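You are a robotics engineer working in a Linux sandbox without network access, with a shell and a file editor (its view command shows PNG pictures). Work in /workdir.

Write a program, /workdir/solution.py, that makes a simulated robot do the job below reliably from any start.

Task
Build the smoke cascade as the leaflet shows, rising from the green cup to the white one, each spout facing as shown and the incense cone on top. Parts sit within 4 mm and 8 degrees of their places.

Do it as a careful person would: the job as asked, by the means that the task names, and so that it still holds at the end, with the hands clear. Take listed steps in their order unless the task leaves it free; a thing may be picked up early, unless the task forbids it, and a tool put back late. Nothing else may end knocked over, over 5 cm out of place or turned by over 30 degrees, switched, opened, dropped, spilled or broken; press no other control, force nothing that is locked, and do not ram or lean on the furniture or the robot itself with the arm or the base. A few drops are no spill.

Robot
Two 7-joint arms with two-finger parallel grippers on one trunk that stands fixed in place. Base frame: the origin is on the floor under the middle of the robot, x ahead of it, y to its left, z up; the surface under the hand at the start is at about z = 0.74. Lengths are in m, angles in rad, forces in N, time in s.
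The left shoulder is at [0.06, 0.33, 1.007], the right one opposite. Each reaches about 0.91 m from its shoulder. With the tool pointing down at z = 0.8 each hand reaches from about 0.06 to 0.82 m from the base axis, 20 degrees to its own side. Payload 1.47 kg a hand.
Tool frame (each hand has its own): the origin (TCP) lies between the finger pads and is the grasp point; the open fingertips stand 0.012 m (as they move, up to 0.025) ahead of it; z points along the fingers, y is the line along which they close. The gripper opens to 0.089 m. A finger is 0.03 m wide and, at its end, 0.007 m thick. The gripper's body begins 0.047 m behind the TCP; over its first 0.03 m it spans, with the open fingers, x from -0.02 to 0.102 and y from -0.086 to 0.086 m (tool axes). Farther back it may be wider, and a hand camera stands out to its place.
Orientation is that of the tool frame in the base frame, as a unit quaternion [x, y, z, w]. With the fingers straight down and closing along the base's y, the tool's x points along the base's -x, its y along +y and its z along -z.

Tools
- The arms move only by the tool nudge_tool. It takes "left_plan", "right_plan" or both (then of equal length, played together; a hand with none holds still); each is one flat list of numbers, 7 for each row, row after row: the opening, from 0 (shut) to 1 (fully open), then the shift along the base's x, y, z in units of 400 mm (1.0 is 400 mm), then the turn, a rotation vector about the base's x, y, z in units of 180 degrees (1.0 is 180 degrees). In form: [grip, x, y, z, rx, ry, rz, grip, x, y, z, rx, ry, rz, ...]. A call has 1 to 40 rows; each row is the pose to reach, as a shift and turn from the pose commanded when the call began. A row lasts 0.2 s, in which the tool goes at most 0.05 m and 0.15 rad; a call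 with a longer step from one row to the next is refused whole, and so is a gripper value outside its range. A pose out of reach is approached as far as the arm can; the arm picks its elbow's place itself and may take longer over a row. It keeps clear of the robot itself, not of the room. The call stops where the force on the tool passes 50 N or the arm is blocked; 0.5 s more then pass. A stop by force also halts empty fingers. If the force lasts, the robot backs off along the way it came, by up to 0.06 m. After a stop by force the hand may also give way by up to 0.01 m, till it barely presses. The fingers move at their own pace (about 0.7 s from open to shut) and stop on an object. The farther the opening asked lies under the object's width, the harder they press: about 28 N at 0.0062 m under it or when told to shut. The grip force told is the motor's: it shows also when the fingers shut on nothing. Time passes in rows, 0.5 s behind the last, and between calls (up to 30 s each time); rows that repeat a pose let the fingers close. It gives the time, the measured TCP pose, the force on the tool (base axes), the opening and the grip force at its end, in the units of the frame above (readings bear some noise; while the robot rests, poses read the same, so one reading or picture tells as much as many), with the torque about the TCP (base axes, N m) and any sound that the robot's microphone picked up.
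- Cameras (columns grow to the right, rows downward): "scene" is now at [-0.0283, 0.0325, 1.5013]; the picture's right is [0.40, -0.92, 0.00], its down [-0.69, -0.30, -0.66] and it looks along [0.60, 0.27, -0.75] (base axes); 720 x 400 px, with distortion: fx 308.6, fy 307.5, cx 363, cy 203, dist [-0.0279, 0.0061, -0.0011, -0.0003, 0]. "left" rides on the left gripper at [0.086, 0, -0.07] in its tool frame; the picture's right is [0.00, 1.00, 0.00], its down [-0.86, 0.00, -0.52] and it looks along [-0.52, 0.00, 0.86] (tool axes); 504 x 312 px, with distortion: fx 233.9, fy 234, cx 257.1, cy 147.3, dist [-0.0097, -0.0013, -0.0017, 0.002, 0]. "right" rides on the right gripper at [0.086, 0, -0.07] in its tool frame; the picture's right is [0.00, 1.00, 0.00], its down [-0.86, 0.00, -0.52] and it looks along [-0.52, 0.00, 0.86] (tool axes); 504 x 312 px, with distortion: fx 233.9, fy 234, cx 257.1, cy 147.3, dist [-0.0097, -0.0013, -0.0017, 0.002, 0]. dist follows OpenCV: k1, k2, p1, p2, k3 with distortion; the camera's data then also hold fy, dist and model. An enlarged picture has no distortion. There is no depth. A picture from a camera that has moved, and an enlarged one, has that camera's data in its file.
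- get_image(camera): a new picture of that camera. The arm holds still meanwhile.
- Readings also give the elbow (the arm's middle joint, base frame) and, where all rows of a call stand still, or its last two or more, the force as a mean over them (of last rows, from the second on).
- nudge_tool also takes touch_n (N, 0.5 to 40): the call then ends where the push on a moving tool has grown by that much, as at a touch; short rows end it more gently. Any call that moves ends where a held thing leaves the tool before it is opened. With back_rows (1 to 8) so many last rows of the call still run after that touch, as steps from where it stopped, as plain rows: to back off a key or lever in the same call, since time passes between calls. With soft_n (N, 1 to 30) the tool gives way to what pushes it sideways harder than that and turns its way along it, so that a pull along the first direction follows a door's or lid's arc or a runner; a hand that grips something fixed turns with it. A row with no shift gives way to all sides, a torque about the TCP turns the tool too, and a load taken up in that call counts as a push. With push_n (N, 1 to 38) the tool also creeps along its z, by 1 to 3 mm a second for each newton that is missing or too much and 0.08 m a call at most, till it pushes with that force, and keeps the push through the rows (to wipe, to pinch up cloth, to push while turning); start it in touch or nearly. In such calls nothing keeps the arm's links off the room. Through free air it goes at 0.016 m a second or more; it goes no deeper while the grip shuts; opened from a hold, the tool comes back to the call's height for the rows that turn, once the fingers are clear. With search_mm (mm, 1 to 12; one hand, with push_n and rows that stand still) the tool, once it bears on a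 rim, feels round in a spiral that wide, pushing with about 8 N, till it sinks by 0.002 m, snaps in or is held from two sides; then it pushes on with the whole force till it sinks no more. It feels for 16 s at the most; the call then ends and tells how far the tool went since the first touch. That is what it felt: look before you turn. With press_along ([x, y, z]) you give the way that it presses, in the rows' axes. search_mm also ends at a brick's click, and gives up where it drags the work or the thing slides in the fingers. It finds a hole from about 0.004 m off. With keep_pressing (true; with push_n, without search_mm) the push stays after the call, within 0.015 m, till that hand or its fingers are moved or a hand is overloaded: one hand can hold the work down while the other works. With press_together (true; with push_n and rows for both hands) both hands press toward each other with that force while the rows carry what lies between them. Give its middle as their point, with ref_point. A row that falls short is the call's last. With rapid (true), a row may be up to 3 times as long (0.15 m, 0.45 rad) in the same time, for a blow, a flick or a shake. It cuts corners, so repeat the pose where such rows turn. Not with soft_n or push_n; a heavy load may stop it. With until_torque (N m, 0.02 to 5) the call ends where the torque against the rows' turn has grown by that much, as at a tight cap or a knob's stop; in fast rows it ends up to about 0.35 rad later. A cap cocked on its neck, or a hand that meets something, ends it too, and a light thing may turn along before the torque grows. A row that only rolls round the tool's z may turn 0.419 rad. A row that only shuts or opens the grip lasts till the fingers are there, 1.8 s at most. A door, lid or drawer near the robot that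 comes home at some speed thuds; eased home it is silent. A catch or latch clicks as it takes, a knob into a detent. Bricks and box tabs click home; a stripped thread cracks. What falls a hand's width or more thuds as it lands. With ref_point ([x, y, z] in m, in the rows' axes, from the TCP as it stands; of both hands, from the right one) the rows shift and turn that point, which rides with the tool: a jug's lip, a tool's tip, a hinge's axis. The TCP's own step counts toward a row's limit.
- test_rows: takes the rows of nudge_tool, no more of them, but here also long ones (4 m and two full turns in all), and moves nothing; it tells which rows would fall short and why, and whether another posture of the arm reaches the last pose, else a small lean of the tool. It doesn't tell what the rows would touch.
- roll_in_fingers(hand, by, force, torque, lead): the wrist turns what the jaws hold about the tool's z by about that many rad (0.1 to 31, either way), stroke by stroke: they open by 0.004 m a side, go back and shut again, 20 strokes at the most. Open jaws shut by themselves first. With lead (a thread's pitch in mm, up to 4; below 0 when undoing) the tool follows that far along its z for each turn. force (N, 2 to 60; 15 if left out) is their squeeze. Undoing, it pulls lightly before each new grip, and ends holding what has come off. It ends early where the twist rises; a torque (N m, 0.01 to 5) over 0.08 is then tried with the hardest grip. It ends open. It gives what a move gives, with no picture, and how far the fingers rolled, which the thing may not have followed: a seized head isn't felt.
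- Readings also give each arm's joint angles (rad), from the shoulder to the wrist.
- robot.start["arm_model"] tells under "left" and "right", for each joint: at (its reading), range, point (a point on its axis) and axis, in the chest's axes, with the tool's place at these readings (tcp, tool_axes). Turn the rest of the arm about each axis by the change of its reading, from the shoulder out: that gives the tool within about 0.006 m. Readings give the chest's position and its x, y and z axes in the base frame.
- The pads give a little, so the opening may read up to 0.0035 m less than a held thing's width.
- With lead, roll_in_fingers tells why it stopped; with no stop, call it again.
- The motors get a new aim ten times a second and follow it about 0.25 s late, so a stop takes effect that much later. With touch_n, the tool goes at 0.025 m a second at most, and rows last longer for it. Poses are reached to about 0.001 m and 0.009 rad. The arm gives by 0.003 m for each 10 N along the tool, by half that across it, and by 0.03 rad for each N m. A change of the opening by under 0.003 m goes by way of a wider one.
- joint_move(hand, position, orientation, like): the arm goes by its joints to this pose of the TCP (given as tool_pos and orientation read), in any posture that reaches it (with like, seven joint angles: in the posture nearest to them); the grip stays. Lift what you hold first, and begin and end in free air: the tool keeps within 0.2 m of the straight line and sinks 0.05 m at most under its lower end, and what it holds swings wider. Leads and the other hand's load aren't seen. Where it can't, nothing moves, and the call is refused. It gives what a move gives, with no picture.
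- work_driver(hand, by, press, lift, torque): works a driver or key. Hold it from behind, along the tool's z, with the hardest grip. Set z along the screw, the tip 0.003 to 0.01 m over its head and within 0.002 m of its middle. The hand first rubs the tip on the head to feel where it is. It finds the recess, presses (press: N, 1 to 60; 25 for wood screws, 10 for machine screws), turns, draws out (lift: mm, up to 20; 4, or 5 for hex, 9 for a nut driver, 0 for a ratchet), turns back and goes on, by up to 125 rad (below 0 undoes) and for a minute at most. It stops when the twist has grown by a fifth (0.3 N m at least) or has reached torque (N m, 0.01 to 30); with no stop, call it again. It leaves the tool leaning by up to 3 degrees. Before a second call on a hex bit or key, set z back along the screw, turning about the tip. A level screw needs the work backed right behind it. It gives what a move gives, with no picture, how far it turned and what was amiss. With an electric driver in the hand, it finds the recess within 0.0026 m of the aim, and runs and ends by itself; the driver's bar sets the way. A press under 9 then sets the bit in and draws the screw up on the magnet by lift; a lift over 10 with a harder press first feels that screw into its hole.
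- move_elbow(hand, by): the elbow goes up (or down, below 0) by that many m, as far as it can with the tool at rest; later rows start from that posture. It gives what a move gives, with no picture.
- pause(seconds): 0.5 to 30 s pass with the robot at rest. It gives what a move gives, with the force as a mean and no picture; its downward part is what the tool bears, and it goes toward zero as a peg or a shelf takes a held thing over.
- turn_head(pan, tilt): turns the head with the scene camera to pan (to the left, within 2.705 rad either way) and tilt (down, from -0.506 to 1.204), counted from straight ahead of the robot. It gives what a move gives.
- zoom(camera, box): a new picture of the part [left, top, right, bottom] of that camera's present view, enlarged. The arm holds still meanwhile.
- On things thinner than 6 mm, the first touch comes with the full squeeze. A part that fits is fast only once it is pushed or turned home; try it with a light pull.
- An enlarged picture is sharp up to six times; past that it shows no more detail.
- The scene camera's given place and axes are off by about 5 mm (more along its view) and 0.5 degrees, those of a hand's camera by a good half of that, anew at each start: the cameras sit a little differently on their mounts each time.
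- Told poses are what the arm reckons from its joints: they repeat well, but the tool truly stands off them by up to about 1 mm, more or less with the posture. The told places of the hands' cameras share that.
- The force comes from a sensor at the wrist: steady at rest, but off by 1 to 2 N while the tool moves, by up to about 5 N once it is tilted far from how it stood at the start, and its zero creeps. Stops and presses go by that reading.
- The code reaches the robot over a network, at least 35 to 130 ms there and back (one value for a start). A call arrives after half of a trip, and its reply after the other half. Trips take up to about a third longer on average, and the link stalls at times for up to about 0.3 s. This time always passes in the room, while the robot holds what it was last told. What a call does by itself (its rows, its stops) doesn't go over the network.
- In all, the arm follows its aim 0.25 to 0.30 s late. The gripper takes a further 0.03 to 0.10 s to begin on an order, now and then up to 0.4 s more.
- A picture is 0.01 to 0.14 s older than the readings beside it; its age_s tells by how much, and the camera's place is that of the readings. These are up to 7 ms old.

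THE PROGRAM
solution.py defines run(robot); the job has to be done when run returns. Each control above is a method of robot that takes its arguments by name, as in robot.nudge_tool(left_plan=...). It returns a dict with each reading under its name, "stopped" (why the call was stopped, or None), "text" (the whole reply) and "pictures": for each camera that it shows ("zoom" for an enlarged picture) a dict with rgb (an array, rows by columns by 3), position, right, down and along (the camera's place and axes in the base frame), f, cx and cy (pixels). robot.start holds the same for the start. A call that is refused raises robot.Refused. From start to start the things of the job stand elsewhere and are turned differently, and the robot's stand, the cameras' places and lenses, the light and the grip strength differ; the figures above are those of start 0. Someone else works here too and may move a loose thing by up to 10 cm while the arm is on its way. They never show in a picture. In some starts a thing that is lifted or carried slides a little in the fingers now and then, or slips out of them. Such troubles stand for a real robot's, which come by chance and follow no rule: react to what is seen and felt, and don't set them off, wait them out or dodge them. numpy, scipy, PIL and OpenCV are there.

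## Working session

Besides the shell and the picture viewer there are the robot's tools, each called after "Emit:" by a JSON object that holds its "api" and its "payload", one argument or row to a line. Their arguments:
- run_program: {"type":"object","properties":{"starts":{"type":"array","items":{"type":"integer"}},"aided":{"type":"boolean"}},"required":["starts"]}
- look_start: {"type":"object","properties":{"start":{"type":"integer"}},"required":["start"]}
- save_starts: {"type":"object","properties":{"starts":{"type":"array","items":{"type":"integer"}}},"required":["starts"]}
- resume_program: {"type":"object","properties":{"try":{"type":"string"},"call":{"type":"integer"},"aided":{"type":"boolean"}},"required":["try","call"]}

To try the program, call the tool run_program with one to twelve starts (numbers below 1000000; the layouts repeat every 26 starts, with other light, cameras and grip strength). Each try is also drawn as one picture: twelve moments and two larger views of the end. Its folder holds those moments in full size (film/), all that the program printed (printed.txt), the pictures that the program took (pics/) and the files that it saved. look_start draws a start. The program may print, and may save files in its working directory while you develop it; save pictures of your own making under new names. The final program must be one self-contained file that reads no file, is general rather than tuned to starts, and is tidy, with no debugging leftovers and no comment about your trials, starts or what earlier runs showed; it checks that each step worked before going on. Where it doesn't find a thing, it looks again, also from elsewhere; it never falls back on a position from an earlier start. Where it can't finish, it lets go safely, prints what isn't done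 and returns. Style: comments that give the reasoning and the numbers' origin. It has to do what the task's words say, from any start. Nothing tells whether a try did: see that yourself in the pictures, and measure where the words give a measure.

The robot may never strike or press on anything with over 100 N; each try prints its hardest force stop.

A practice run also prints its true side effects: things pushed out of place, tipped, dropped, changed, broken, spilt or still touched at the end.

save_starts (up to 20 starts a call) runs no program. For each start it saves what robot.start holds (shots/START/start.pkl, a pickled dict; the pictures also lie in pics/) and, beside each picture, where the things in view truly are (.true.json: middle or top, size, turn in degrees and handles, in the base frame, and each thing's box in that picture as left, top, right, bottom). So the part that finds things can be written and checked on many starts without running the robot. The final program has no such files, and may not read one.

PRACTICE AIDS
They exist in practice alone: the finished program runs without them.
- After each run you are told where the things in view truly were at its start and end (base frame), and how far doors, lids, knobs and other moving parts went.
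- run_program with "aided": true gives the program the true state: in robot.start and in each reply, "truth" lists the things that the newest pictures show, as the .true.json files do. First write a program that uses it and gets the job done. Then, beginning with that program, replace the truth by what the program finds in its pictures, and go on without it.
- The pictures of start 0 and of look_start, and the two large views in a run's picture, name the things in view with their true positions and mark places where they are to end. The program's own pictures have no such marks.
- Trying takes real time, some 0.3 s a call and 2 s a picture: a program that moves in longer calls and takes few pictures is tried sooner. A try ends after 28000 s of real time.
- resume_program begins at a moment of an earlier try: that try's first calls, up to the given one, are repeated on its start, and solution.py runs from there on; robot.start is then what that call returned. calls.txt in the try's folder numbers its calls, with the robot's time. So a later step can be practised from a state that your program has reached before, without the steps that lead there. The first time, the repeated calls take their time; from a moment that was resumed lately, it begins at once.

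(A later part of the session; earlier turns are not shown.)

Emit:
{"api": "run_program", "payload": {
  "starts": [132,133,134,135,136,137,138,139],
  "aided": true
}}

```text
start 132: the program ran to its end; ended at 1936 s after 921 calls; force stops 0; side effects: cascade collar on the floor; picture: runs/053_start132/film.png
truly, at the start (base frame, m): black basin middle [0.673, -0.003, 0.753], turned -168.0 degrees; shortest stem middle [0.734, 0.214, 0.773], turned -58.0 degrees; green spouted cup middle [0.611, -0.187, 0.756], turned -101.0 degrees; short stem middle [0.685, 0.293, 0.785], turned -58.0 degrees; yellow spouted cup middle [0.553, 0.23, 0.756], turned 165.0 degrees; long stem middle [0.758, 0.175, 0.797], turned -58.0 degrees; blue spouted cup middle [0.513, -0.295, 0.756], turned 1.0 degrees; longest stem middle [0.709, 0.254, 0.809], turned -58.0 degrees; white spouted cup middle [0.485, 0.025, 0.756], turned -123.0 degrees; brass cone collar middle [0.501, -0.174, 0.753], turned 120.0 degrees; incense cone middle [0.732, -0.158, 0.758], turned -73.0 degrees; raw paste bar middle [0.455, 0.845, 0.746], turned -90.0 degrees; raw paste bar middle [0.502, 0.845, 0.746], turned -90.0 degrees; raw paste bar middle [0.549, 0.845, 0.746], turned -90.0 degrees; raw paste bar middle [0.596, 0.845, 0.746], turned -90.0 degrees; wooden punch middle [0.645, 0.845, 0.756], turned -90.0 degrees
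truly, at the end (base frame, m): black basin middle [0.673, -0.003, 0.753], turned -168.0 degrees; shortest stem middle [0.626, 0.006, 0.773], turned -78.0 degrees; green spouted cup middle [0.625, 0.012, 0.803], turned 102.0 degrees; short stem middle [0.669, 0.015, 0.785], turned 102.0 degrees; yellow spouted cup middle [0.663, 0.013, 0.827], turned -168.0 degrees; long stem middle [0.678, -0.028, 0.797], turned -169.0 degrees; blue spouted cup middle [0.677, -0.022, 0.851], turned 101.0 degrees; longest stem middle [0.721, -0.019, 0.809], turned 13.0 degrees; white spouted cup middle [0.715, -0.02, 0.875], turned -168.0 degrees; brass cone collar middle [0.507, -0.111, 0.011], turned -134.0 degrees; incense cone middle [0.732, -0.158, 0.758], turned -73.0 degrees
[707s] Trying again: the white cup has slipped out of the fingers.
[807s] Trying again: the collar has slipped out of the fingers.
[920s] Trying again: the collar is not to be seen.
[1098s] Trying again: the collar is not to be seen.
[1277s] Trying again: the collar is not to be seen.
[1436s] Trying again: the collar is not to be seen.
[1606s] Trying again: the collar is not to be seen.
[1761s] Trying again: the collar is not to be seen.
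[1931s] Stopped: the collar is not to be seen.
[1936s] Not fitted: collar, incense cone.

start 133: the program ran to its end; ended at 617 s after 395 calls; force stops 0; side effects: none; picture: runs/053_start133/film.png
truly, at the start (base frame, m): black basin middle [0.601, 0.014, 0.753], turned -90.0 degrees; shortest stem middle [0.638, 0.227, 0.773], turned -91.0 degrees; green spouted cup middle [0.463, -0.358, 0.756], turned 118.0 degrees; short stem middle [0.64, 0.319, 0.785], turned -91.0 degrees; yellow spouted cup middle [0.544, 0.318, 0.756], turned 152.0 degrees; long stem middle [0.637, 0.181, 0.797], turned -91.0 degrees; blue spouted cup middle [0.454, -0.08, 0.756], turned 10.0 degrees; longest stem middle [0.639, 0.273, 0.809], turned -91.0 degrees; white spouted cup middle [0.444, 0.273, 0.756], turned -47.0 degrees; brass cone collar middle [0.552, -0.132, 0.753], turned -26.0 degrees; incense cone middle [0.505, -0.284, 0.758], turned -10.0 degrees; stem holder middle [0.638, 0.25, 0.752], turned -91.0 degrees; leaflet middle [0.802, -0.069, 0.873], turned -89.0 degrees
truly, at the end (base frame, m): black basin middle [0.601, 0.014, 0.753], turned -90.0 degrees; shortest stem middle [0.583, -0.03, 0.773], turned -90.0 degrees; green spouted cup middle [0.577, -0.03, 0.803], turned -180.0 degrees; short stem middle [0.583, 0.014, 0.785], turned 90.0 degrees; yellow spouted cup middle [0.583, 0.007, 0.827], turned -90.0 degrees; long stem middle [0.627, 0.014, 0.797], turned -180.0 degrees; blue spouted cup middle [0.621, 0.014, 0.851], turned -180.0 degrees; longest stem middle [0.627, 0.058, 0.809], turned -90.0 degrees; white spouted cup middle [0.627, 0.052, 0.875], turned -90.0 degrees; brass cone collar middle [0.627, 0.058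, 0.89], turned -4.0 degrees; incense cone middle [0.628, 0.058, 0.916], turned 9.0 degrees
[617s] The smoke cascade is built.

start 134: the program ran to its end; ended at 393 s after 206 calls; force stops 0; side effects: none; picture: runs/053_start134/film.png
truly, at the start (base frame, m): black basin middle [0.654, 0.03, 0.753], turned -89.0 degrees; shortest stem middle [0.677, 0.256, 0.773], turned -103.0 degrees; green spouted cup middle [0.601, -0.247, 0.756], turned -119.0 degrees; short stem middle [0.698, 0.345, 0.785], turned -103.0 degrees; yellow spouted cup middle [0.468, 0.01, 0.756], turned -93.0 degrees; long stem middle [0.667, 0.211, 0.797], turned -103.0 degrees; blue spouted cup middle [0.57, -0.141, 0.756], turned 161.0 degrees; longest stem middle [0.688, 0.301, 0.809], turned -103.0 degrees; white spouted cup middle [0.581, 0.291, 0.756], turned -24.0 degrees; brass cone collar middle [0.642, -0.364, 0.753], turned -153.0 degrees; incense cone middle [0.713, -0.121, 0.758], turned -159.0 degrees; raw paste bar middle [0.452, 0.845, 0.746], turned -90.0 degrees; raw paste bar middle [0.405, 0.845, 0.746], turned -90.0 degrees; raw paste bar middle [0.499, 0.845, 0.746], turned -90.0 degrees; raw paste bar middle [0.546, 0.845, 0.746], turned -90.0 degrees; wooden punch middle [0.595, 0.845, 0.756], turned -90.0 degrees
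truly, at the end (base frame, m): black basin middle [0.654, 0.03, 0.753], turned -89.0 degrees; shortest stem middle [0.637, -0.014, 0.773], turned -89.0 degrees; green spouted cup middle [0.631, -0.014, 0.803], turned -179.0 degrees; short stem middle [0.657, 0.062, 0.756], turned -176.0 degrees; yellow spouted cup middle [0.468, 0.01, 0.756], turned -93.0 degrees; long stem middle [0.667, 0.211, 0.797], turned -103.0 degrees; blue spouted cup middle [0.57, -0.141, 0.756], turned 161.0 degrees; longest stem middle [0.688, 0.301, 0.809], turned -103.0 degrees; white spouted cup middle [0.581, 0.291, 0.756], turned -24.0 degrees; brass cone collar middle [0.642, -0.364, 0.753], turned -153.0 degrees; incense cone middle [0.713, -0.121, 0.758], turned -159.0 degrees
[282s] Trying again: no room can be made to get at the short stem.
[297s] Trying again: no room can be made to get at the short stem.
[313s] Trying again: no room can be made to get at the short stem.
[329s] Trying again: no room can be made to get at the short stem.
[345s] Trying again: no room can be made to get at the short stem.
[360s] Trying again: no room can be made to get at the short stem.
[377s] Stopped: no room can be made to get at the short stem.
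[393s] Not fitted: short stem, yellow cup, long stem, blue cup, longest stem, white cup, collar, incense cone.

start 135: the program ran to its end; ended at 732 s after 433 calls; force stops 0; side effects: none; picture: runs/053_start135/film.png
truly, at the start (base frame, m): black basin middle [0.61, -0.031, 0.753], turned 32.0 degrees; shortest stem middle [0.694, 0.264, 0.773], turned -97.0 degrees; green spouted cup middle [0.616, -0.234, 0.756], turned -12.0 degrees; short stem middle [0.705, 0.355, 0.785], turned -97.0 degrees; yellow spouted cup middle [0.588, 0.342, 0.756], turned 157.0 degrees; long stem middle [0.688, 0.218, 0.797], turned -97.0 degrees; blue spouted cup middle [0.522, -0.197, 0.756], turned 15.0 degrees; longest stem middle [0.7, 0.309, 0.809], turned -97.0 degrees; white spouted cup middle [0.507, 0.221, 0.756], turned -67.0 degrees; brass cone collar middle [0.611, 0.17, 0.753], turned 38.0 degrees; incense cone middle [0.577, -0.301, 0.758], turned -8.0 degrees; raw paste bar middle [0.452, 0.845, 0.746], turned -90.0 degrees; raw paste bar middle [0.499, 0.845, 0.746], turned -90.0 degrees; raw paste bar middle [0.405, 0.845, 0.746], turned -90.0 degrees; raw paste bar middle [0.546, 0.845, 0.746], turned -90.0 degrees; wooden punch middle [0.595, 0.845, 0.756], turned -90.0 degrees
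truly, at the end (base frame, m): black basin middle [0.61, -0.031, 0.753], turned 32.0 degrees; shortest stem middle [0.657, -0.023, 0.773], turned -146.0 degrees; green spouted cup middle [0.661, -0.028, 0.803], turned -54.0 degrees; short stem middle [0.62, -0.046, 0.785], turned 32.0 degrees; yellow spouted cup middle [0.625, -0.042, 0.827], turned 32.0 degrees; long stem middle [0.596, -0.009, 0.797], turned -147.0 degrees; blue spouted cup middle [0.6, -0.014, 0.851], turned -57.0 degrees; longest stem middle [0.559, -0.032, 0.809], turned 122.0 degrees; white spouted cup middle [0.564, -0.029, 0.875], turned 31.0 degrees; brass cone collar middle [0.56, -0.032, 0.89], turned 24.0 degrees; incense cone middle [0.56, -0.032, 0.916], turned 23.0 degrees
[549s] Trying again: the longest stem has slipped out of the fingers.
[732s] The smoke cascade is built.

start 136: the program ran to its end; ended at 1979 s after 973 calls; force stops 0; side effects: none; picture: runs/053_start136/film.png
truly, at the start (base frame, m): black basin middle [0.549, 0.076, 0.753], turned -85.0 degrees; shortest stem middle [0.645, 0.277, 0.773], turned -90.0 degrees; green spouted cup middle [0.582, -0.078, 0.756], turned -105.0 degrees; short stem middle [0.645, 0.369, 0.785], turned -90.0 degrees; yellow spouted cup middle [0.628, 0.465, 0.756], turned -154.0 degrees; long stem middle [0.645, 0.231, 0.797], turned -90.0 degrees; blue spouted cup middle [0.402, 0.079, 0.756], turned -102.0 degrees; longest stem middle [0.645, 0.323, 0.809], turned -90.0 degrees; white spouted cup middle [0.552, 0.283, 0.756], turned -73.0 degrees; brass cone collar middle [0.802, -0.201, 0.753], turned 4.0 degrees; incense cone middle [0.47, -0.196, 0.758], turned 32.0 degrees; raw paste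 bar middle [0.355, 0.895, 0.746], turned -90.0 degrees; raw paste bar middle [0.402, 0.895, 0.746], turned -90.0 degrees; raw paste bar middle [0.449, 0.895, 0.746], turned -90.0 degrees; raw paste bar middle [0.496, 0.895, 0.746], turned -90.0 degrees; wooden punch middle [0.545, 0.895, 0.756], turned -90.0 degrees
truly, at the end (base frame, m): black basin middle [0.549, 0.076, 0.753], turned -85.0 degrees; shortest stem middle [0.535, 0.031, 0.773], turned -175.0 degrees; green spouted cup middle [0.529, 0.031, 0.803], turned -175.0 degrees; short stem middle [0.531, 0.074, 0.785], turned -85.0 degrees; yellow spouted cup middle [0.532, 0.068, 0.827], turned -86.0 degrees; long stem middle [0.575, 0.079, 0.797], turned -175.0 degrees; blue spouted cup middle [0.569, 0.078, 0.851], turned -175.0 degrees; longest stem middle [0.571, 0.122, 0.809], turned -85.0 degrees; white spouted cup middle [0.572, 0.116, 0.875], turned -85.0 degrees; brass cone collar middle [0.812, -0.128, 0.751], turned 139.0 degrees; incense cone middle [0.47, -0.196, 0.758], turned 32.0 degrees
[524s] Trying again: the blue cup has slipped out of the fingers.
[1003s] Trying again: the collar has slipped out of the fingers.
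[1046s] Trying again: the collar has slipped out of the fingers.
[1160s] Trying again: the collar is not to be seen.
[1357s] Trying again: the collar is not to be seen.
[1492s] Trying again: the collar is not to be seen.
[1664s] Trying again: the collar is not to be seen.
[1803s] Trying again: the collar is not to be seen.
[1974s] Stopped: the collar is not to be seen.
[1979s] Not fitted: collar, incense cone.

start 137: the program ran to its end; ended at 1012 s after 508 calls; force stops 0; side effects: none; picture: runs/053_start137/film.png
truly, at the start (base frame, m): black basin middle [0.566, 0.049, 0.753], turned 107.0 degrees; shortest stem middle [0.644, 0.259, 0.773], turned -120.0 degrees; green spouted cup middle [0.617, -0.211, 0.756], turned -166.0 degrees; short stem middle [0.69, 0.339, 0.785], turned -120.0 degrees; yellow spouted cup middle [0.508, 0.3, 0.756], turned 0.0 degrees; long stem middle [0.621, 0.219, 0.797], turned -120.0 degrees; blue spouted cup middle [0.758, -0.261, 0.756], turned -9.0 degrees; longest stem middle [0.667, 0.299, 0.809], turned -120.0 degrees; white spouted cup middle [0.551, 0.453, 0.756], turned -126.0 degrees; brass cone collar middle [0.505, -0.14, 0.753], turned 9.0 degrees; incense cone middle [0.711, -0.015, 0.758], turned 49.0 degrees; raw paste bar middle [0.405, 0.895, 0.746], turned -90.0 degrees; raw paste bar middle [0.452, 0.895, 0.746], turned -90.0 degrees; raw paste bar middle [0.499, 0.895, 0.746], turned -90.0 degrees
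truly, at the end (base frame, m): black basin middle [0.565, 0.049, 0.753], turned 107.0 degrees; shortest stem middle [0.57, 0.097, 0.773], turned -73.0 degrees; green spouted cup middle [0.576, 0.099, 0.803], turned 17.0 degrees; short stem middle [0.583, 0.054, 0.785], turned 106.0 degrees; yellow spouted cup middle [0.556, 0.323, 0.756], turned 140.0 degrees; long stem middle [0.482, 0.319, 0.789], turned 167.0 degrees; blue spouted cup middle [0.565, -0.158, 0.756], turned 17.0 degrees; longest stem middle [0.641, -0.119, 0.801], turned -164.0 degrees; white spouted cup middle [0.477, 0.203, 0.756], turned 135.0 degrees; brass cone collar middle [0.48, -0.121, 0.753], turned -3.0 degrees; incense cone middle [0.556, 0.024, 0.756], turned 82.0 degrees
[849s] Trying again: the incense cone is not felt where it was seen.
[897s] Trying again: no room can be made to get at the incense cone.
[915s] Trying again: no room can be made to get at the incense cone.
[934s] Trying again: no room can be made to get at the incense cone.
[953s] Trying again: no room can be made to get at the incense cone.
[972s] Trying again: no room can be made to get at the incense cone.
[992s] Stopped: no room can be made to get at the incense cone.
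[1012s] Not fitted: yellow cup, long stem, blue cup, longest stem, white cup, collar, incense cone.

start 138: the program ran to its end; ended at 1101 s after 526 calls; force stops 0; side effects: none; picture: runs/053_start138/film.png
truly, at the start (base frame, m): black basin middle [0.566, -0.036, 0.753], turned -28.0 degrees; shortest stem middle [0.608, 0.195, 0.773], turned -93.0 degrees; green spouted cup middle [0.674, -0.346, 0.756], turned 147.0 degrees; short stem middle [0.613, 0.287, 0.785], turned -93.0 degrees; yellow spouted cup middle [0.478, 0.306, 0.756], turned -24.0 degrees; long stem middle [0.605, 0.149, 0.797], turned -93.0 degrees; blue spouted cup middle [0.386, -0.058, 0.756], turned -28.0 degrees; longest stem middle [0.61, 0.241, 0.809], turned -93.0 degrees; white spouted cup middle [0.554, 0.402, 0.756], turned -65.0 degrees; brass cone collar middle [0.579, -0.248, 0.753], turned 141.0 degrees; incense cone middle [0.391, -0.226, 0.758], turned 178.0 degrees; stem holder middle [0.609, 0.218, 0.752], turned -93.0 degrees; leaflet middle [0.81, 0.085, 0.873], turned -89.0 degrees
truly, at the end (base frame, m): black basin middle [0.565, -0.035, 0.753], turned -28.0 degrees; shortest stem middle [0.595, -0.072, 0.773], turned -118.0 degrees; green spouted cup middle [0.592, -0.078, 0.803], turned -118.0 degrees; short stem middle [0.557, -0.051, 0.785], turned -119.0 degrees; yellow spouted cup middle [0.447, 0.239, 0.756], turned 0.0 degrees; long stem middle [0.52, -0.199, 0.789], turned -88.0 degrees; blue spouted cup middle [0.478, 0.116, 0.756], turned -118.0 degrees; longest stem middle [0.4, -0.161, 0.801], turned -56.0 degrees; white spouted cup middle [0.406, 0.036, 0.756], turned -27.0 degrees; brass cone collar middle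 [0.36, -0.04, 0.753], turned -180.0 degrees; incense cone middle [0.537, -0.028, 0.756], turned 133.0 degrees
[969s] Trying again: no room can be made to get at the incense cone.
[987s] Trying again: no room can be made to get at the incense cone.
[1005s] Trying again: no room can be made to get at the incense cone.
[1025s] Trying again: no room can be made to get at the incense cone.
[1044s] Trying again: no room can be made to get at the incense cone.
[1065s] Trying again: no room can be made to get at the incense cone.
[1084s] Stopped: no room can be made to get at the incense cone.
[1101s] Not fitted: yellow cup, long stem, blue cup, longest stem, white cup, collar, incense cone.

start 139: the program ran to its end; ended at 1092 s after 604 calls; force stops 0; side effects: none; picture: runs/053_start139/film.png
truly, at the start (base frame, m): black basin middle [0.662, 0.067, 0.753], turned -93.0 degrees; shortest stem middle [0.677, 0.296, 0.773], turned -93.0 degrees; green spouted cup middle [0.662, -0.128, 0.756], turned -84.0 degrees; short stem middle [0.682, 0.388, 0.785], turned -93.0 degrees; yellow spouted cup middle [0.506, 0.254, 0.756], turned -25.0 degrees; long stem middle [0.675, 0.25, 0.797], turned -93.0 degrees; blue spouted cup middle [0.504, 0.113, 0.756], turned -117.0 degrees; longest stem middle [0.68, 0.342, 0.809], turned -93.0 degrees; white spouted cup middle [0.507, 0.425, 0.756], turned 100.0 degrees; brass cone collar middle [0.535, -0.208, 0.753], turned 37.0 degrees; incense cone middle [0.64, -0.213, 0.758], turned 22.0 degrees; raw paste bar middle [0.405, 0.895, 0.746], turned -90.0 degrees; raw paste bar middle [0.452, 0.895, 0.746], turned -90.0 degrees; raw paste bar middle [0.499, 0.895, 0.746], turned -90.0 degrees
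truly, at the end (base frame, m): black basin middle [0.662, 0.067, 0.753], turned -93.0 degrees; shortest stem middle [0.641, 0.024, 0.773], turned 177.0 degrees; green spouted cup middle [0.635, 0.025, 0.803], turned 177.0 degrees; short stem middle [0.643, 0.068, 0.785], turned -93.0 degrees; yellow spouted cup middle [0.643, 0.062, 0.827], turned -94.0 degrees; long stem middle [0.688, 0.065, 0.797], turned -4.0 degrees; blue spouted cup middle [0.682, 0.065, 0.851], turned 176.0 degrees; longest stem middle [0.69, 0.109, 0.809], turned -3.0 degrees; white spouted cup middle [0.69, 0.103, 0.875], turned -93.0 degrees; brass cone collar middle [0.69, 0.11, 0.89], turned 55.0 degrees; incense cone middle [0.691, 0.109, 0.916], turned 178.0 degrees
[1092s] The smoke cascade is built.
```

```bash
cd /workdir/dev; wc -l src/*.py; ls; ls /workdir | head -80
```

```text
   228 src/a_geo.py
   113 src/b_models.py
   223 src/c_vision.py
   270 src/d_arm.py
   569 src/e_bench.py
   812 src/f_job.py
  2215 total
all0.png
all1.png
all2.png
base.py
basin_fit.pkl
c1.py
c2.py
c3.py
c4.py
cands.pkl
cands_old.pkl
case.txt
coarse.pkl
d.sh
e.sh
ed.py
empty.py
fallen.pkl
final_v1.py
final_v2.py
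fit_basin.py
fit_fing.py
fit_parts.py
fit_parts2.py
fitlib.py
g1.py
g2.py
g3.py
g4.py
g5.py
geo.py
hist.py
lib.py
mk.sh
mkset.py
mot0.py
p1.py
p2.py
p3.py
q.py
q1.py
q10.py
q11.py
q12.py
q13.py
q14.py
q15.py
q16.py
q17.py
q18.py
q19.py
q2.py
q20.py
q21.py
q22.py
q23.py
q24.py
q25.py
q26.py
q27.py
q3.py
q4.py
q5.py
q6.py
q7.py
q8.py
q9.py
reg.py
reg2.py
reg3.py
reg4.py
reg5.py
reg6.out
reg6.py
reg7.out
reg7.py
reg8.py
replay.py
sheet.py
show.py
show2.py
slides.py
src
src_b
src_bak_0725
src_bak_0830
src_bak_0945
src_c
src_old
stats.py
t1.py
t2.py
t3.py
t4.py
t5.py
t6.py
v.png
v2.png
x1.py
x10.py
x11.py
x2.py
x3.py
x4.py
x5.py
x6.py
x7.py
x8.py
x9.py
xstop.py
z_data.py
z_dev.py
__pycache__
dev
pics
runs
shots
solution.py
start0
```

```bash
cd /workdir/dev; cat src/f_job.py
```

```text
# ---------------------------------------------------------------- the job

CLEAR = 0.015       # the gap kept on the way, beyond each thing's doubt
ABOVE = 0.04        # the height kept on the way: more than that of a loose part, known or not
HOVER = 0.045       # the height over a grasp from which a part is looked at

# Patches (ahead, left, half depth, half width) that cover the table round the basin. The head's
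# camera enlarges each about four times, which shows the cone some 20 pixels wide.
TILES = [(x, y, 0.16, 0.28) for x in (-0.13, 0.15) for y in (-0.25, 0.25)]

# The part is at pose start, the tool takes it at start @ hold with the fingers width apart, and
# place is where on the table it is put down again (None if it goes to its goal).
Plan = collections.namedtuple("Plan", "cost arm start hold width place")
NO_PLAN = Plan(np.inf, *[None] * 5)


class Builder:
    def __init__(self, robot):
        self.robot, self.bench = robot, Bench()
        self.troubles = Trouble, robot.Refused
        self.arms = [Arm(robot, side) for side in ("left", "right")]
        self.arm = None             # the arm at work; the other one rests
        self.spots = []             # places that are known to be on the table
        self.hemmed_in = None       # a part that has to be got out before the building goes on
        self.shaken = False         # whether a mishap may have upset the cascade
        self.towed = False          # whether the holder has been drawn aside

    def load(self):
        return self.arm and self.arm.load

    # ------------------------------------------------------------ getting about

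    def route(self, arm, start, end):
        """The poses by way of which the arm and its load get to the end, clear of all things."""
        cloud = self.bench.cloud()

        def fits(T, room):
            return arm.posture(T)[0] > 0.005 and (arm.room(T, cloud) > room).all()

        def free(A, B, room):
            return all(fits(T, room) for T in arm.line(A, B, 0.012, 0.12)[::-1])

        def exits(E):
            """Open places next to one end of the way, and the cost of the detour. On the way
            out the hand comes no nearer to things than it is; straight up it may skim by."""
            inward = unit((arm.shoulder - E[:3, 3]) * [1, 1, 0])
            aside = np.cross(UP, inward)
            sides = 0 * UP, 0.06 * inward, 0.14 * inward, 0.07 * aside, -0.07 * aside
            near, low = np.minimum(arm.room(E, cloud) - MM, (CLEAR, ABOVE))
            for up, side in itertools.product((0, 0.025, 0.05, 0.08, 0.12, 0.17, 0.23), sides):
                T, room = shifted(E, UP * up + side), (near if side.any() else min(near, 0), low)
                if fits(T, (CLEAR, ABOVE)) and free(E, T, room):
                    yield T, up + 1.5 * norm(side)

        if apart(start, end)[0] < 0.03 and free(start, end, (3 * MM, 3 * MM)):
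            return []
        # A load's box may cut into a neighbour; then it leaves as the hand came, straight up.
        ways_out = list(exits(start)) or [(shifted(start, UP * 0.1), 0)]
        pairs = itertools.product(ways_out, exits(end))
        for (A, _), (B, _) in sorted(pairs, key=lambda pair: pair[0][1] + pair[1][1]):
            if free(A, B, (CLEAR, ABOVE)):
                return [A, B]
        out = min(ways_out, key=second)[0]
        if start is arm.aim and not fits(start, (CLEAR, ABOVE)):    # more ways lead on from there
            return [out] + self.route(arm, out, end)
        arm.failed.append((end, 10))
        raise Trouble(f"no way is free for the {arm.side} arm")

    def go(self, arm, end):
        for T in self.route(arm, arm.aim, end) + [end]:
            if (apart(T, arm.aim) > (0.5 * MM, 0.3 * DEG)).any():
                arm.move(T)

    def park(self):
        if self.arm:
            self.go(self.arm, self.arm.rest)
            self.arm = None

    def use(self, arm, afresh=False):
        """Makes this the arm at work. One whose first joint nears its stop starts afresh."""
        if afresh or self.arm is not arm or abs(arm.reading("joint angles")[0]) > 2.2:
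            if self.load():         # it is only drawn in and lifted, so as to stay over the table
                out = (arm.aim[:3, 3] - arm.shoulder) * [1, 1, 0]
                point = arm.shoulder + unit(out) * min(norm(out), 0.5) + UP * 0.06
                self.go(arm, tool_at(point, yaw_of(arm.aim @ DOWN)))
            else:
                self.park()
            self.arm = arm
            arm.ready()

    def travel(self, arm, T):
        self.use(arm)
        self.go(arm, T)

    # ------------------------------------------------------------ looking

    def scene_views(self, centre, patches):
        """Pictures from the head of patches of the table, given as in TILES."""
        self.park()
        camera, bearing = self.robot.start["pictures"]["scene"], np.arctan2(centre[1], centre[0])
        # The head is 0.76 m above the table.
        self.robot.turn_head(pan=float(bearing), tilt=float(np.arctan2(0.76, norm(centre[:2]))))
        T = camera_pose(self.robot.get_image(camera="scene")["pictures"]["scene"])
        views = []
        for x, y, dx, dy in patches:
            corners = grid((x - dx, x + dx), (y - dy, y + dy), (0, ABOVE))
            box = box_round(camera, T, apply(upright(*centre[:2], TABLE, bearing), corners))
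            picture = self.robot.zoom(camera="scene", box=box)["pictures"]["zoom"]
            views.append(View(picture, camera_pose(picture)))
        return views

    def hand_views(self, point, radius, ignore=(), face=UP):
        """Pictures of what lies within radius of a point, as many as are asked for, each from
        a side at least 30 degrees from the others and at most 70 from the direction face.
        Near and easily reached views come first."""
        options, taken = [], []
        arms, yaws = [self.arm] if self.load() else self.arms, np.arange(16) * np.pi / 8
        for arm, yaw, tilt, far in itertools.product(arms, yaws, (0, 0.3, -0.3), (0, 0.08, 0.16)):
            # The point is put above the picture's middle, since the fingers show below it, and
            # farther off than a held stem reaches.
            T, sight = tool_at((0, 0, 0), yaw, tilt), np.array([0, -0.15, 1])
            T = shifted(T, point - apply(T @ MOUNT, sight * (0.17 + radius + far)))
            if arm.reaches(T, spare=0.025) and not arm.failures_near(T):
                effort = apart(T, arm.aim)[0] + 0.1 * arm.roll_to(T) + 0.3 * (arm is not self.arm)
                options.append((effort + 0.5 * abs(tilt) + 4 * far, arm, T))
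        for _, arm, T in sorted(options, key=first):
            eye = apply(T, MOUNT[:3, 3])
            side = unit(eye - point)
            if (side @ face > 0.35 and all(side @ other < 0.85 for other in taken)
                    and (arm.room(T, self.bench.cloud()) > (CLEAR + 0.005, ABOVE + 0.02)).all()
                    and not blocked(eye, point, self.bench.cloud(ignore))):
                taken.append(side)
                self.travel(arm, T)
                yield arm.look(ball(point, radius))

    def inspect(self, thing):
        """A close look at a standing thing, from a second side if need be; False if it isn't
        seen. Rough neighbours that show in the picture are brought up to date too."""
        bench = self.bench
        point, radius, face = thing.middle(), thing.radius + 0.025 + thing.doubt, UP
        if thing is bench.leaflet:  # it is too big for a picture, so its nearer corner is taken
            corners, radius = apply(thing.pose, [(0.02, 0.14, 0.04), (0.02, -0.14, 0.04)]), 0.16
            point = min(corners, key=lambda p: min(norm(p - arm.shoulder) for arm in self.arms))
            face = thing.pose[:3, :3] @ BOARD_FACE      # seen edge-on, it is just a line
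        need = GOOD if thing.on or thing in (bench.basin, bench.leaflet) else SURE
        for view in itertools.islice(self.hand_views(point, radius, bench.family(thing), face), 2):
            if bench.track(view, thing, need):
                for other in bench.known([thing]):
                    whole = view.shows(apply(other.pose, other.corners)).all()
                    if whole and other.is_rough() and not other.on:
                        bench.track(view, other, SURE)
                return True
        return False

    def examine(self, part):
        """Close looks from two sides at a part that may lie any way, and on anything."""
        bench, views, seen_at_goal = self.bench, [], 0
        for view in itertools.islice(self.hand_views(part.middle(), part.radius + 0.03, [part]), 2):
            views.append(view)
            for base in bench.known(bench.parts + [bench.leaflet]):
                if norm((part.middle() - base.middle())[:2]) < 0.12:
                    bench.track(view, base, SURE)
            seen_at_goal += part.support.base() is bench.basin and bench.sits(view, part)
        if seen_at_goal == 2:
            bench.set(part, part.goal(), MM)
        return seen_at_goal == 2 or (len(views) == 2 and bench.pin_down(views, part))

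    def look_closely(self, thing):
        return self.inspect(thing) if stands(thing.pose) else self.examine(thing)

    def sight(self, thing, point, patch, reach):
        """Looks for a big thing with the head: at a point, then to either side of it."""
        centres = (apply(upright(0, 0, 0, turn), point) for turn in (0, 0.5, -0.5))
        return any(self.bench.find(self.scene_views(centre, [patch]), thing, centre, reach)
                   for centre in centres)

    def search_for(self, thing, fallen):
        """Looks round the place where a thing last was, then over the whole table with the head,
        then with a hand, patch by patch. What seems to be it is checked from close by."""
        bench = self.bench
        centre = np.r_[bench.basin.middle()[:2], TABLE]
        last = centre if thing.last is None else np.r_[thing.last[:2], TABLE]
        thing.on, thing.doubt = None, ROUGH

        def found(views, spot, reach):
            return (bench.find(views, thing, spot, reach, fallen)
                    and (self.examine(thing) if fallen else self.inspect(thing)))

        def found_near(spot, sides):
            views = self.hand_views(spot, 0.13 + thing.radius / 2, bench.things)
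            return any(found([view], spot, 0.2) for view in itertools.islice(views, sides))

        # A thing is pushed aside by 0.1 m at most, and a fallen one seldom bounces farther.
        if found_near(last, 3):
            return
        if not self.load() and found(self.scene_views(centre, TILES), centre, 0.6):
            return
        spots = level_grid(0.6, 0.2) + centre
        spots = spots[bench.on_table(spots) & (norm(spots - centre) < 0.55)]
        if not any(found_near(spot, 1) for spot in sorted(spots, key=lambda p: norm(p - last))):
            raise Trouble(f"the {thing.name} is not to be seen")

    def relocate(self, thing):
        """For a thing that may not be where it was thought to be."""
        if thing.on:                # its carrier may have been moved
            self.relocate(thing.base())
        elif thing in self.bench.parts and thing.origin is not None:
            known = thing.pose
            for seat in thing.seats_near(thing.last, 0.03):
                thing.pose = seat
                if self.examine(thing):
                    return
            thing.pose = known
        if thing.pose is None or not self.look_closely(thing):
            self.search_for(thing, fallen=thing in self.bench.parts)

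    def audit(self):
        """Looks at the cascade from two sides, and closely at a part that doesn't show there;
        one that has left it is to be fitted anew. Dark stems in the dark basin show badly from
        afar, but a stem is either vouched for by its cup or looked at when that is fitted."""
        bench, self.shaken = self.bench, False
        cascade = bench.family(bench.basin)
        top = max(thing.top()[2] for thing in cascade)
        views = self.hand_views(np.r_[bench.basin.middle()[:2], (top + TABLE) / 2], 0.12, cascade)
        views = list(itertools.islice((v for v in views if bench.track(v, bench.basin)), 2))
        if not views:
            raise Trouble("the cascade is not to be seen")
        for part in bench.fitted():
            if part.base() is not bench.basin or not (
                    part.is_stem or bench.in_place(views, part) or self.inspect(part)):
                print(f"The {part.name} is no longer seen in its place.")
                part.on, part.doubt = None, ROUGH

    def stand_by(self, arm):
        """Measures the mount of an arm's camera, and takes the arm to its rest."""
        calibrated = arm.calibrate()
        arm.rise(max(0, arm.rest[2, 3] - arm.aim[2, 3]))
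        arm.move(arm.rest)
        if not (calibrated or arm.calibrate()):     # there the fingers have another background
            print(f"The {arm.side} camera's mount could not be measured; its told place is used.")

    def survey(self):
        """Finds all things from the head, and those that the hands must keep clear of closely."""
        self.park()
        bench = self.bench = Bench()
        # The head starts out turned to the work, and that lies within the arms' reach.
        ahead = apply(upright(0, 0, TABLE, self.robot.start["head pan, tilt"][0]), (0.6, 0, 0))
        if not self.sight(bench.basin, ahead, (0.1, 0, 0.35, 0.45), 0.4):
            raise Trouble("the basin is not to be seen")
        centre, holder = bench.basin.middle(), bench.holder
        if not self.sight(bench.leaflet, centre, (0.15, 0, 0.35, 0.4), 0.5):
            print("The leaflet's stand is not to be seen, so it can't be kept clear of.")
        tiles = self.scene_views(centre, TILES)
        stems_known = bench.find(tiles, holder, centre, 0.55)
        if stems_known:
            stems = apply(holder.pose, holder.skin) + UP * 0.05
            stems_known = bench.sort_stems(max(tiles, key=lambda view: view.shows(stems).sum()))
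        for part in bench.parts:
            if not part.is_stem:
                bench.find(tiles, part, centre, 0.6)
        self.spots = [thing.middle() for thing in bench.known([bench.leaflet])]
        self.relocate(bench.basin)
        if bench.leaflet.is_rough():
            self.inspect(bench.leaflet)
        if holder.is_rough() or not stems_known:
            self.relocate(holder)
        if not stems_known:
            views = self.hand_views(holder.middle() + UP * 0.04, 0.13, bench.family(holder))
            if not any(bench.sort_stems(view) for view in itertools.islice(views, 3)):
                print("The stems are hard to tell apart; each is looked at again when it is taken.")
        for part in bench.parts:
            if part.pose is None:   # only the stems are tall enough to hide a part from the head
                part.last = holder.middle()
                with contextlib.suppress(Trouble):      # it is sought again when its turn comes
< truncated lines 277-508 >
...ot arm.squeezes():
            raise Trouble(f"the {part.name} has slipped out of the fingers")
        shots, is_cup = [(view, part.mesh, view.hand[:-1])], part in self.bench.cups
        # At the middle of the contact: y along the closing line, z downward in the pads' plane.
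        frame = arm.aim @ pose((0, 0, fingertip(part.width) - 7 * MM))
        _, closing, along, point = frame[:3].T
        frame = turned(frame, swing(along, np.cross(closing, np.cross(closing, UP))), point)

        # One picture can hardly tell a part that sits lower from one that sits farther away.
        # It is gravity that makes parts slide, so the fit is much freer down than across.
        def slid(T, up=1.8 * MM, down=6 * MM, turn=0.04, step=0.6 * MM):
            shifts = grid((-step, 0, step), [0], np.arange(-up, down + step / 2, step))
            shifts = shifts @ frame[:3, :3].T
            turns = np.linspace(-turn, turn, 2 * int(turn * part.height / step / 2 + 1) + 1)
            T = best_of(shots, [turned(T, closing * a, point) for a in turns], shifts, step)
            if is_cup:      # a slanting pad may miss a scallop, and the cup turns
                poses = [T @ upright(0, 0, 0, a * turn) for a in np.linspace(-0.8, 0.8, 9)]
                T = best_of(shots, poses, shifts, step)
            return T

        starts = expected, slid(expected), slid(slid(expected, 0.015, 0.015, 0.2, 1.5 * MM))
        spin = 3 if is_cup else 0.5 if part.is_stem else 0
        slack = np.array([0.06 * MM, 0.1 * MM, 2 * MM, 0.1 * DEG, 2 * DEG, spin * DEG])
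        fits = [fit(shots, start, frame, slack, expected) for start in starts]
        scores = np.array([match(view, part.mesh, T, view.hand[:-1])[0] for T in fits])
        if max(scores) < GOOD:
            raise Trouble(f"the {part.name} is not to be seen between the fingers")
        T = fits[np.argmax(scores - margin * np.array([0, 0.25, 1]))]
        arm.grip, view.hand[-1] = inv(arm.aim) @ T, (part.mesh, T)

    def approach(self, arm):
        """Brings the load over its place, a little aside where it would hide what it is to
        enter; returns the turn about the part's axis that was chosen."""
        part, cloud = arm.load, self.bench.cloud()
        cost, T = self.best_spin(arm, part, part.goal(), inv(arm.grip), cloud, True)
        tool, options = T @ inv(arm.grip), []
        mouth = apply(part.goal(), circle(5, part.entry / MM, 4) * MM)
        back = unit(tool[:3, 0] * [-1, -1, 0])
        for up, aside in itertools.product((12, 20, 30, 45, 60), (0, 12, 25, 40)):      # mm
            over = shifted(tool, UP * (part.entry + up * MM) + back * aside * MM)
            if arm.reaches(over) and (not aside or arm.room(over, cloud)[0] > 4 * MM):
                seen = in_sight(apply(over, MOUNT[:3, 3]), mouth, [(part.mesh, over @ arm.grip)])
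                options.append((up + aside + 30 * (~seen).sum(), over))
        if cost == np.inf or not options:
            raise Trouble(f"the {part.name} can't be put in place as it is held")
        self.travel(arm, min(options, key=first)[1])
        return inv(part.goal()) @ T

    def aim_at_place(self, arm):
        """Looks at the load and at what it is to enter in one picture, so that the camera's own
        error drops out; after a change of over 5 mm or 3 degrees it lines up and looks anew.
        Returns the pose that the load is to have, or None if the cascade has come apart."""
        part, looked_round = arm.load, False
        for _ in range(6):
            spin = self.approach(arm)
            mouth, before = apply(part.goal(), UP * part.entry), arm.held()
            view = arm.look(np.vstack([ball(mouth, 0.032), apply(before, part.corners * 1.2)]))
            self.check_grip(arm, view, margin=0.2)
            if not (self.bench.track(view, part.support) or looked_round):
                self.relocate(part.support)
                looked_round = True
                if self.next_part() is not part:
                    return None
            elif (norm(apply(part.goal(), UP * part.entry) - mouth) < 5 * MM
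                  and apart(before, arm.held())[1] < 0.06):
                return part.goal() @ spin
        raise Trouble(f"the {part.name} can't be lined up with its place")

    def insert(self, arm):
        """Fits the load to its support and lets go. It is home when it meets resistance at the
        right height; after any other end the hand backs off and looks again."""
        part, taken = arm.load, arm.grip
        # Heights are known to 2.5 mm, and a part that is three quarters in can't miss.
        short = max(2.5 * MM, part.entry / 4)
        # A picture is least sure along its line of sight, so further tries feel along that,
        # in steps that the 1.8 mm wide bevel of a hole's mouth bridges.
        for offset in (0, 0, 2, -2, 3.5, -3.5):
            place = self.aim_at_place(arm)
            if place is None:
                return
            home = shifted(place @ inv(arm.grip), unit(arm.aim[:3, 0] * [1, 1, 0]) * offset * MM)
            for up in (0.008, 0.002):
                arm.move(shifted(home, UP * (part.entry + up)), step=0.015)
            zero = arm.force()
            if -2.5 * MM < arm.ease(home[2, 3], zero) < short and self.seated(arm, short):
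                self.release(arm, place)
                self.check_place(arm, part)
                return
            if arm.ease(max(home[2, 3] + part.entry, arm.measured()[2, 3]) + 0.003, zero) > MM:
                self.release(arm, arm.held())
                raise Trouble(f"the {part.name} sticks")
            arm.grip = taken        # lest a wrong fit of the grip be handed on
        raise Trouble(f"the {part.name} does not go home")

    def seated(self, arm, short):
        """Whether the load, still held, stands straight and at most short too high, which a
        picture tells to 1.5 mm. A part that gives way between the pads lets the hand sink too."""
        part, grip = arm.load, arm.grip
        arm.rise(arm.measured()[2, 3] - arm.aim[2, 3])      # this takes the push off
        view = arm.look(apply(arm.held(), part.corners * 1.3))
        view.hand.insert(0, (part.support.mesh, part.support.pose))
        self.check_grip(arm, view, margin=0.25)             # less of the part shows now
        off, arm.grip = inv(part.goal()) @ arm.held(), grip
        return lean_of(off) < 8 * DEG and abs(off[2, 3]) < short + 1.5 * MM

    def check_place(self, arm, part):
        """A part counts as fitted once a picture shows it in its place, out of the hand."""
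        bench, view = self.bench, arm.look(ball(part.top() - UP * 0.012, 0.045))
        bench.track(view, bench.basin if part in bench.cups else part.support)
        part.pose = part.goal()
        if not (bench.sits(view, part) or (bench.track(view, part) and part.at_goal())):
            raise Trouble(f"the {part.name} is not seen in its place")
        part.pose, part.on = part.goal(), part.support

    def release(self, arm, T):
        """Lets go of the load, which is at pose T, and goes straight up."""
        part, arm.load = arm.load, None
        self.bench.set(part, T, MM)
        arm.open_to(arm.width() + 2 * PLAY)
        arm.rise(HOVER, step=0.012)

    def set_down(self, arm, place):
        """Puts the load on the table by touch, since it may have slid in the fingers."""
        part = arm.load
        self.travel(arm, shifted(place @ inv(arm.grip), UP * 0.02))
        arm.lower(0.03, force=3)
        if lean_of(place) < (part.rights + 5) * DEG:
            place = upright(*place[:2, 3], TABLE, yaw_of(place))
        self.release(arm, place)
        part.doubt = ROUGH          # a look will show how it has come to rest

    def put_away(self, arm):
        """Puts the load down on a free spot, standing if it hangs about upright."""
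        part, T = arm.load, arm.held()
        if lean_of(T) < 25 * DEG:
            T = upright(0, 0, 0, yaw_of(T))
        spots, cloud = self.free_spots(part), self.bench.cloud()
        _, place = self.best_place(arm, part, inv(arm.grip), arm.width(), T, spots, cloud)
        if place is None:
            raise Trouble(f"there is no room to put the {part.name} down")
        self.set_down(arm, place)

    # ------------------------------------------------------------ step by step

    def next_part(self):
        missing = (part for part in self.bench.parts if part.on is not part.support)
        return self.hemmed_in or next(missing, None)

    def carry_out(self, part, plan):
        if self.grasp(part, plan):
            plan.arm.rise(0.028, step=0.008)    # slowly, out of a hole that is 20 mm deep at most
            if part is self.hemmed_in:
                self.hemmed_in = None
            if plan.place is not None:
                self.set_down(plan.arm, plan.place)

    def fetch(self, part):
        """Takes a part up for fitting, or else stands it up, or else makes room round it."""
        for other in self.bench.known([part]):
            # The open fingers and their linkage reach 0.09 m to either side.
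            if other.is_rough() and other.distance(part.middle()) < 0.09:
                self.look_closely(other.base())
        plan = NO_PLAN
        if stands(part.pose) and not self.hemmed_in:
            plan = self.plan(part)
            tow = plan.cost > 10 and self.plan_tow(part, plan.cost)     # as bad as a failed hold
            if tow:
                self.tow(*tow)
                return
        if plan is NO_PLAN:
            plan = self.plan_turn(part)
        if plan is NO_PLAN:
            self.make_room(part)
        else:
            self.carry_out(part, plan)

    def in_the_way(self, part):
        """As few parts as will do whose removal lets a part be taken or dragged; none if that
        doesn't help. The fitted ones are the first to be spared, then the farthest."""
        def frees(gone):
            return self.plan_drag(part, gone) or self.plan_turn(part, gone) is not NO_PLAN

        others = [other for other in self.bench.known([part]) if other in self.bench.parts]
        others.sort(key=lambda other: (other.on is other.support, other.distance(part.middle())))
        needed = others if frees(others) else []
        for spared in needed[::-1]:
            rest = [other for other in needed if other is not spared]
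            if frees(rest):
                needed = rest
        return needed

    def make_room(self, part):
        """Drags a part out of a tight place, or else clears away what is in the way."""
        self.hemmed_in, drag = part, self.plan_drag(part)
        if drag:
            self.drag(part, *drag)
        else:
            self.clear_away(self.in_the_way(part))

    def clear_away(self, parts):
        """Puts the first of these parts that has a free hold elsewhere, unless it first needs a
        close look. The cascade is undone from its top."""
        fitted = self.bench.fitted()
        for part in (fitted[-1] if part in fitted else part for part in parts):
            if part.is_rough():
                self.relocate(part)
                return
            plan = self.plan_turn(part)
            if plan is not NO_PLAN:
                self.carry_out(part, plan)
                return
        raise Trouble(f"no room can be made to get at the {self.next_part().name}")

    def advance(self, part):
        """Does the next thing for a part, by where it is now."""
        parts, fitted = self.bench.parts, self.bench.fitted()
        if self.load() is part and lean_of(self.arm.held()) < 25 * DEG:
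            self.insert(self.arm)
        elif self.load():
            self.put_away(self.arm)
        elif part.pose is None or part.is_rough():
            self.relocate(part)
        elif part.at_goal():
            part.pose, part.on, self.hemmed_in = part.goal(), part.support, None
        elif self.shaken and fitted and stands(part.pose):
            self.audit()
        elif fitted and parts.index(fitted[-1]) > parts.index(part):    # keep the leaflet's order
            self.clear_away(fitted[-1:])
        else:
            self.fetch(part)

    def recover(self, part, again):
        """After a step that failed. A part that is still held gets one more try, with the
        arm in a fresh posture, and after that a new hold."""
        arm = self.arm
        if not self.load():
            part.doubt = ROUGH
        elif not arm.squeezes():
            arm.load = None
        else:
            self.use(arm, afresh=True)
            if again:
                self.put_away(arm)

    def build(self):
        """A part takes two or three steps, so 150 of them, and eight failures with one part,
        leave ample room for mishaps."""
        failures, failed = collections.Counter(), False
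        for _ in range(150):
            part = self.next_part()
            try:
                if failed:
                    failed = False
                    self.recover(part, again=failures[part] > 1)
                self.advance(part)
            except self.troubles as trouble:
                failures[part] += 1
                failed = self.shaken = True
                if failures[part] == 8:
                    raise
                print(f"Trying again: {trouble}.")
            if self.next_part() is None:
                self.persist(self.audit)
            if self.next_part() is None:
                return
        raise Trouble("it takes too many steps")

    def persist(self, step, *args):
        """Gives a step three tries; the arms keep away from poses where they have failed."""
        for _ in range(2):
            try:
                return step(*args)
            except self.troubles as trouble:
                print(f"Trying again: {trouble}.")
        return step(*args)

    def wind_up(self):
        """Leaves the hands empty and clear of the work."""
        arm = self.arm
        if self.load() and arm.squeezes():
            with contextlib.suppress(*self.troubles):
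                self.put_away(arm)
        if self.load() and arm.squeezes():      # then it goes onto whatever is under it
            for _ in range(4):
                if arm.lower(0.1, force=3) > 3 * MM:
                    break
            self.release(arm, arm.held())
        self.park()


def run(robot):
    builder = Builder(robot)
    try:
        for arm in builder.arms:
            builder.persist(builder.stand_by, arm)
        builder.persist(builder.survey)
        builder.build()
    except Exception as error:      # whatever it is, the hands are still to be emptied
        print(f"Stopped: {error}.")
    try:
        builder.persist(builder.wind_up)
    except builder.troubles as trouble:
        print(f"The arm is not parked: {trouble}.")
    missing = [part.name for part in builder.bench.parts if part.on is not part.support]
    print(f"Not fitted: {', '.join(missing)}." if missing else "The smoke cascade is built.")
```

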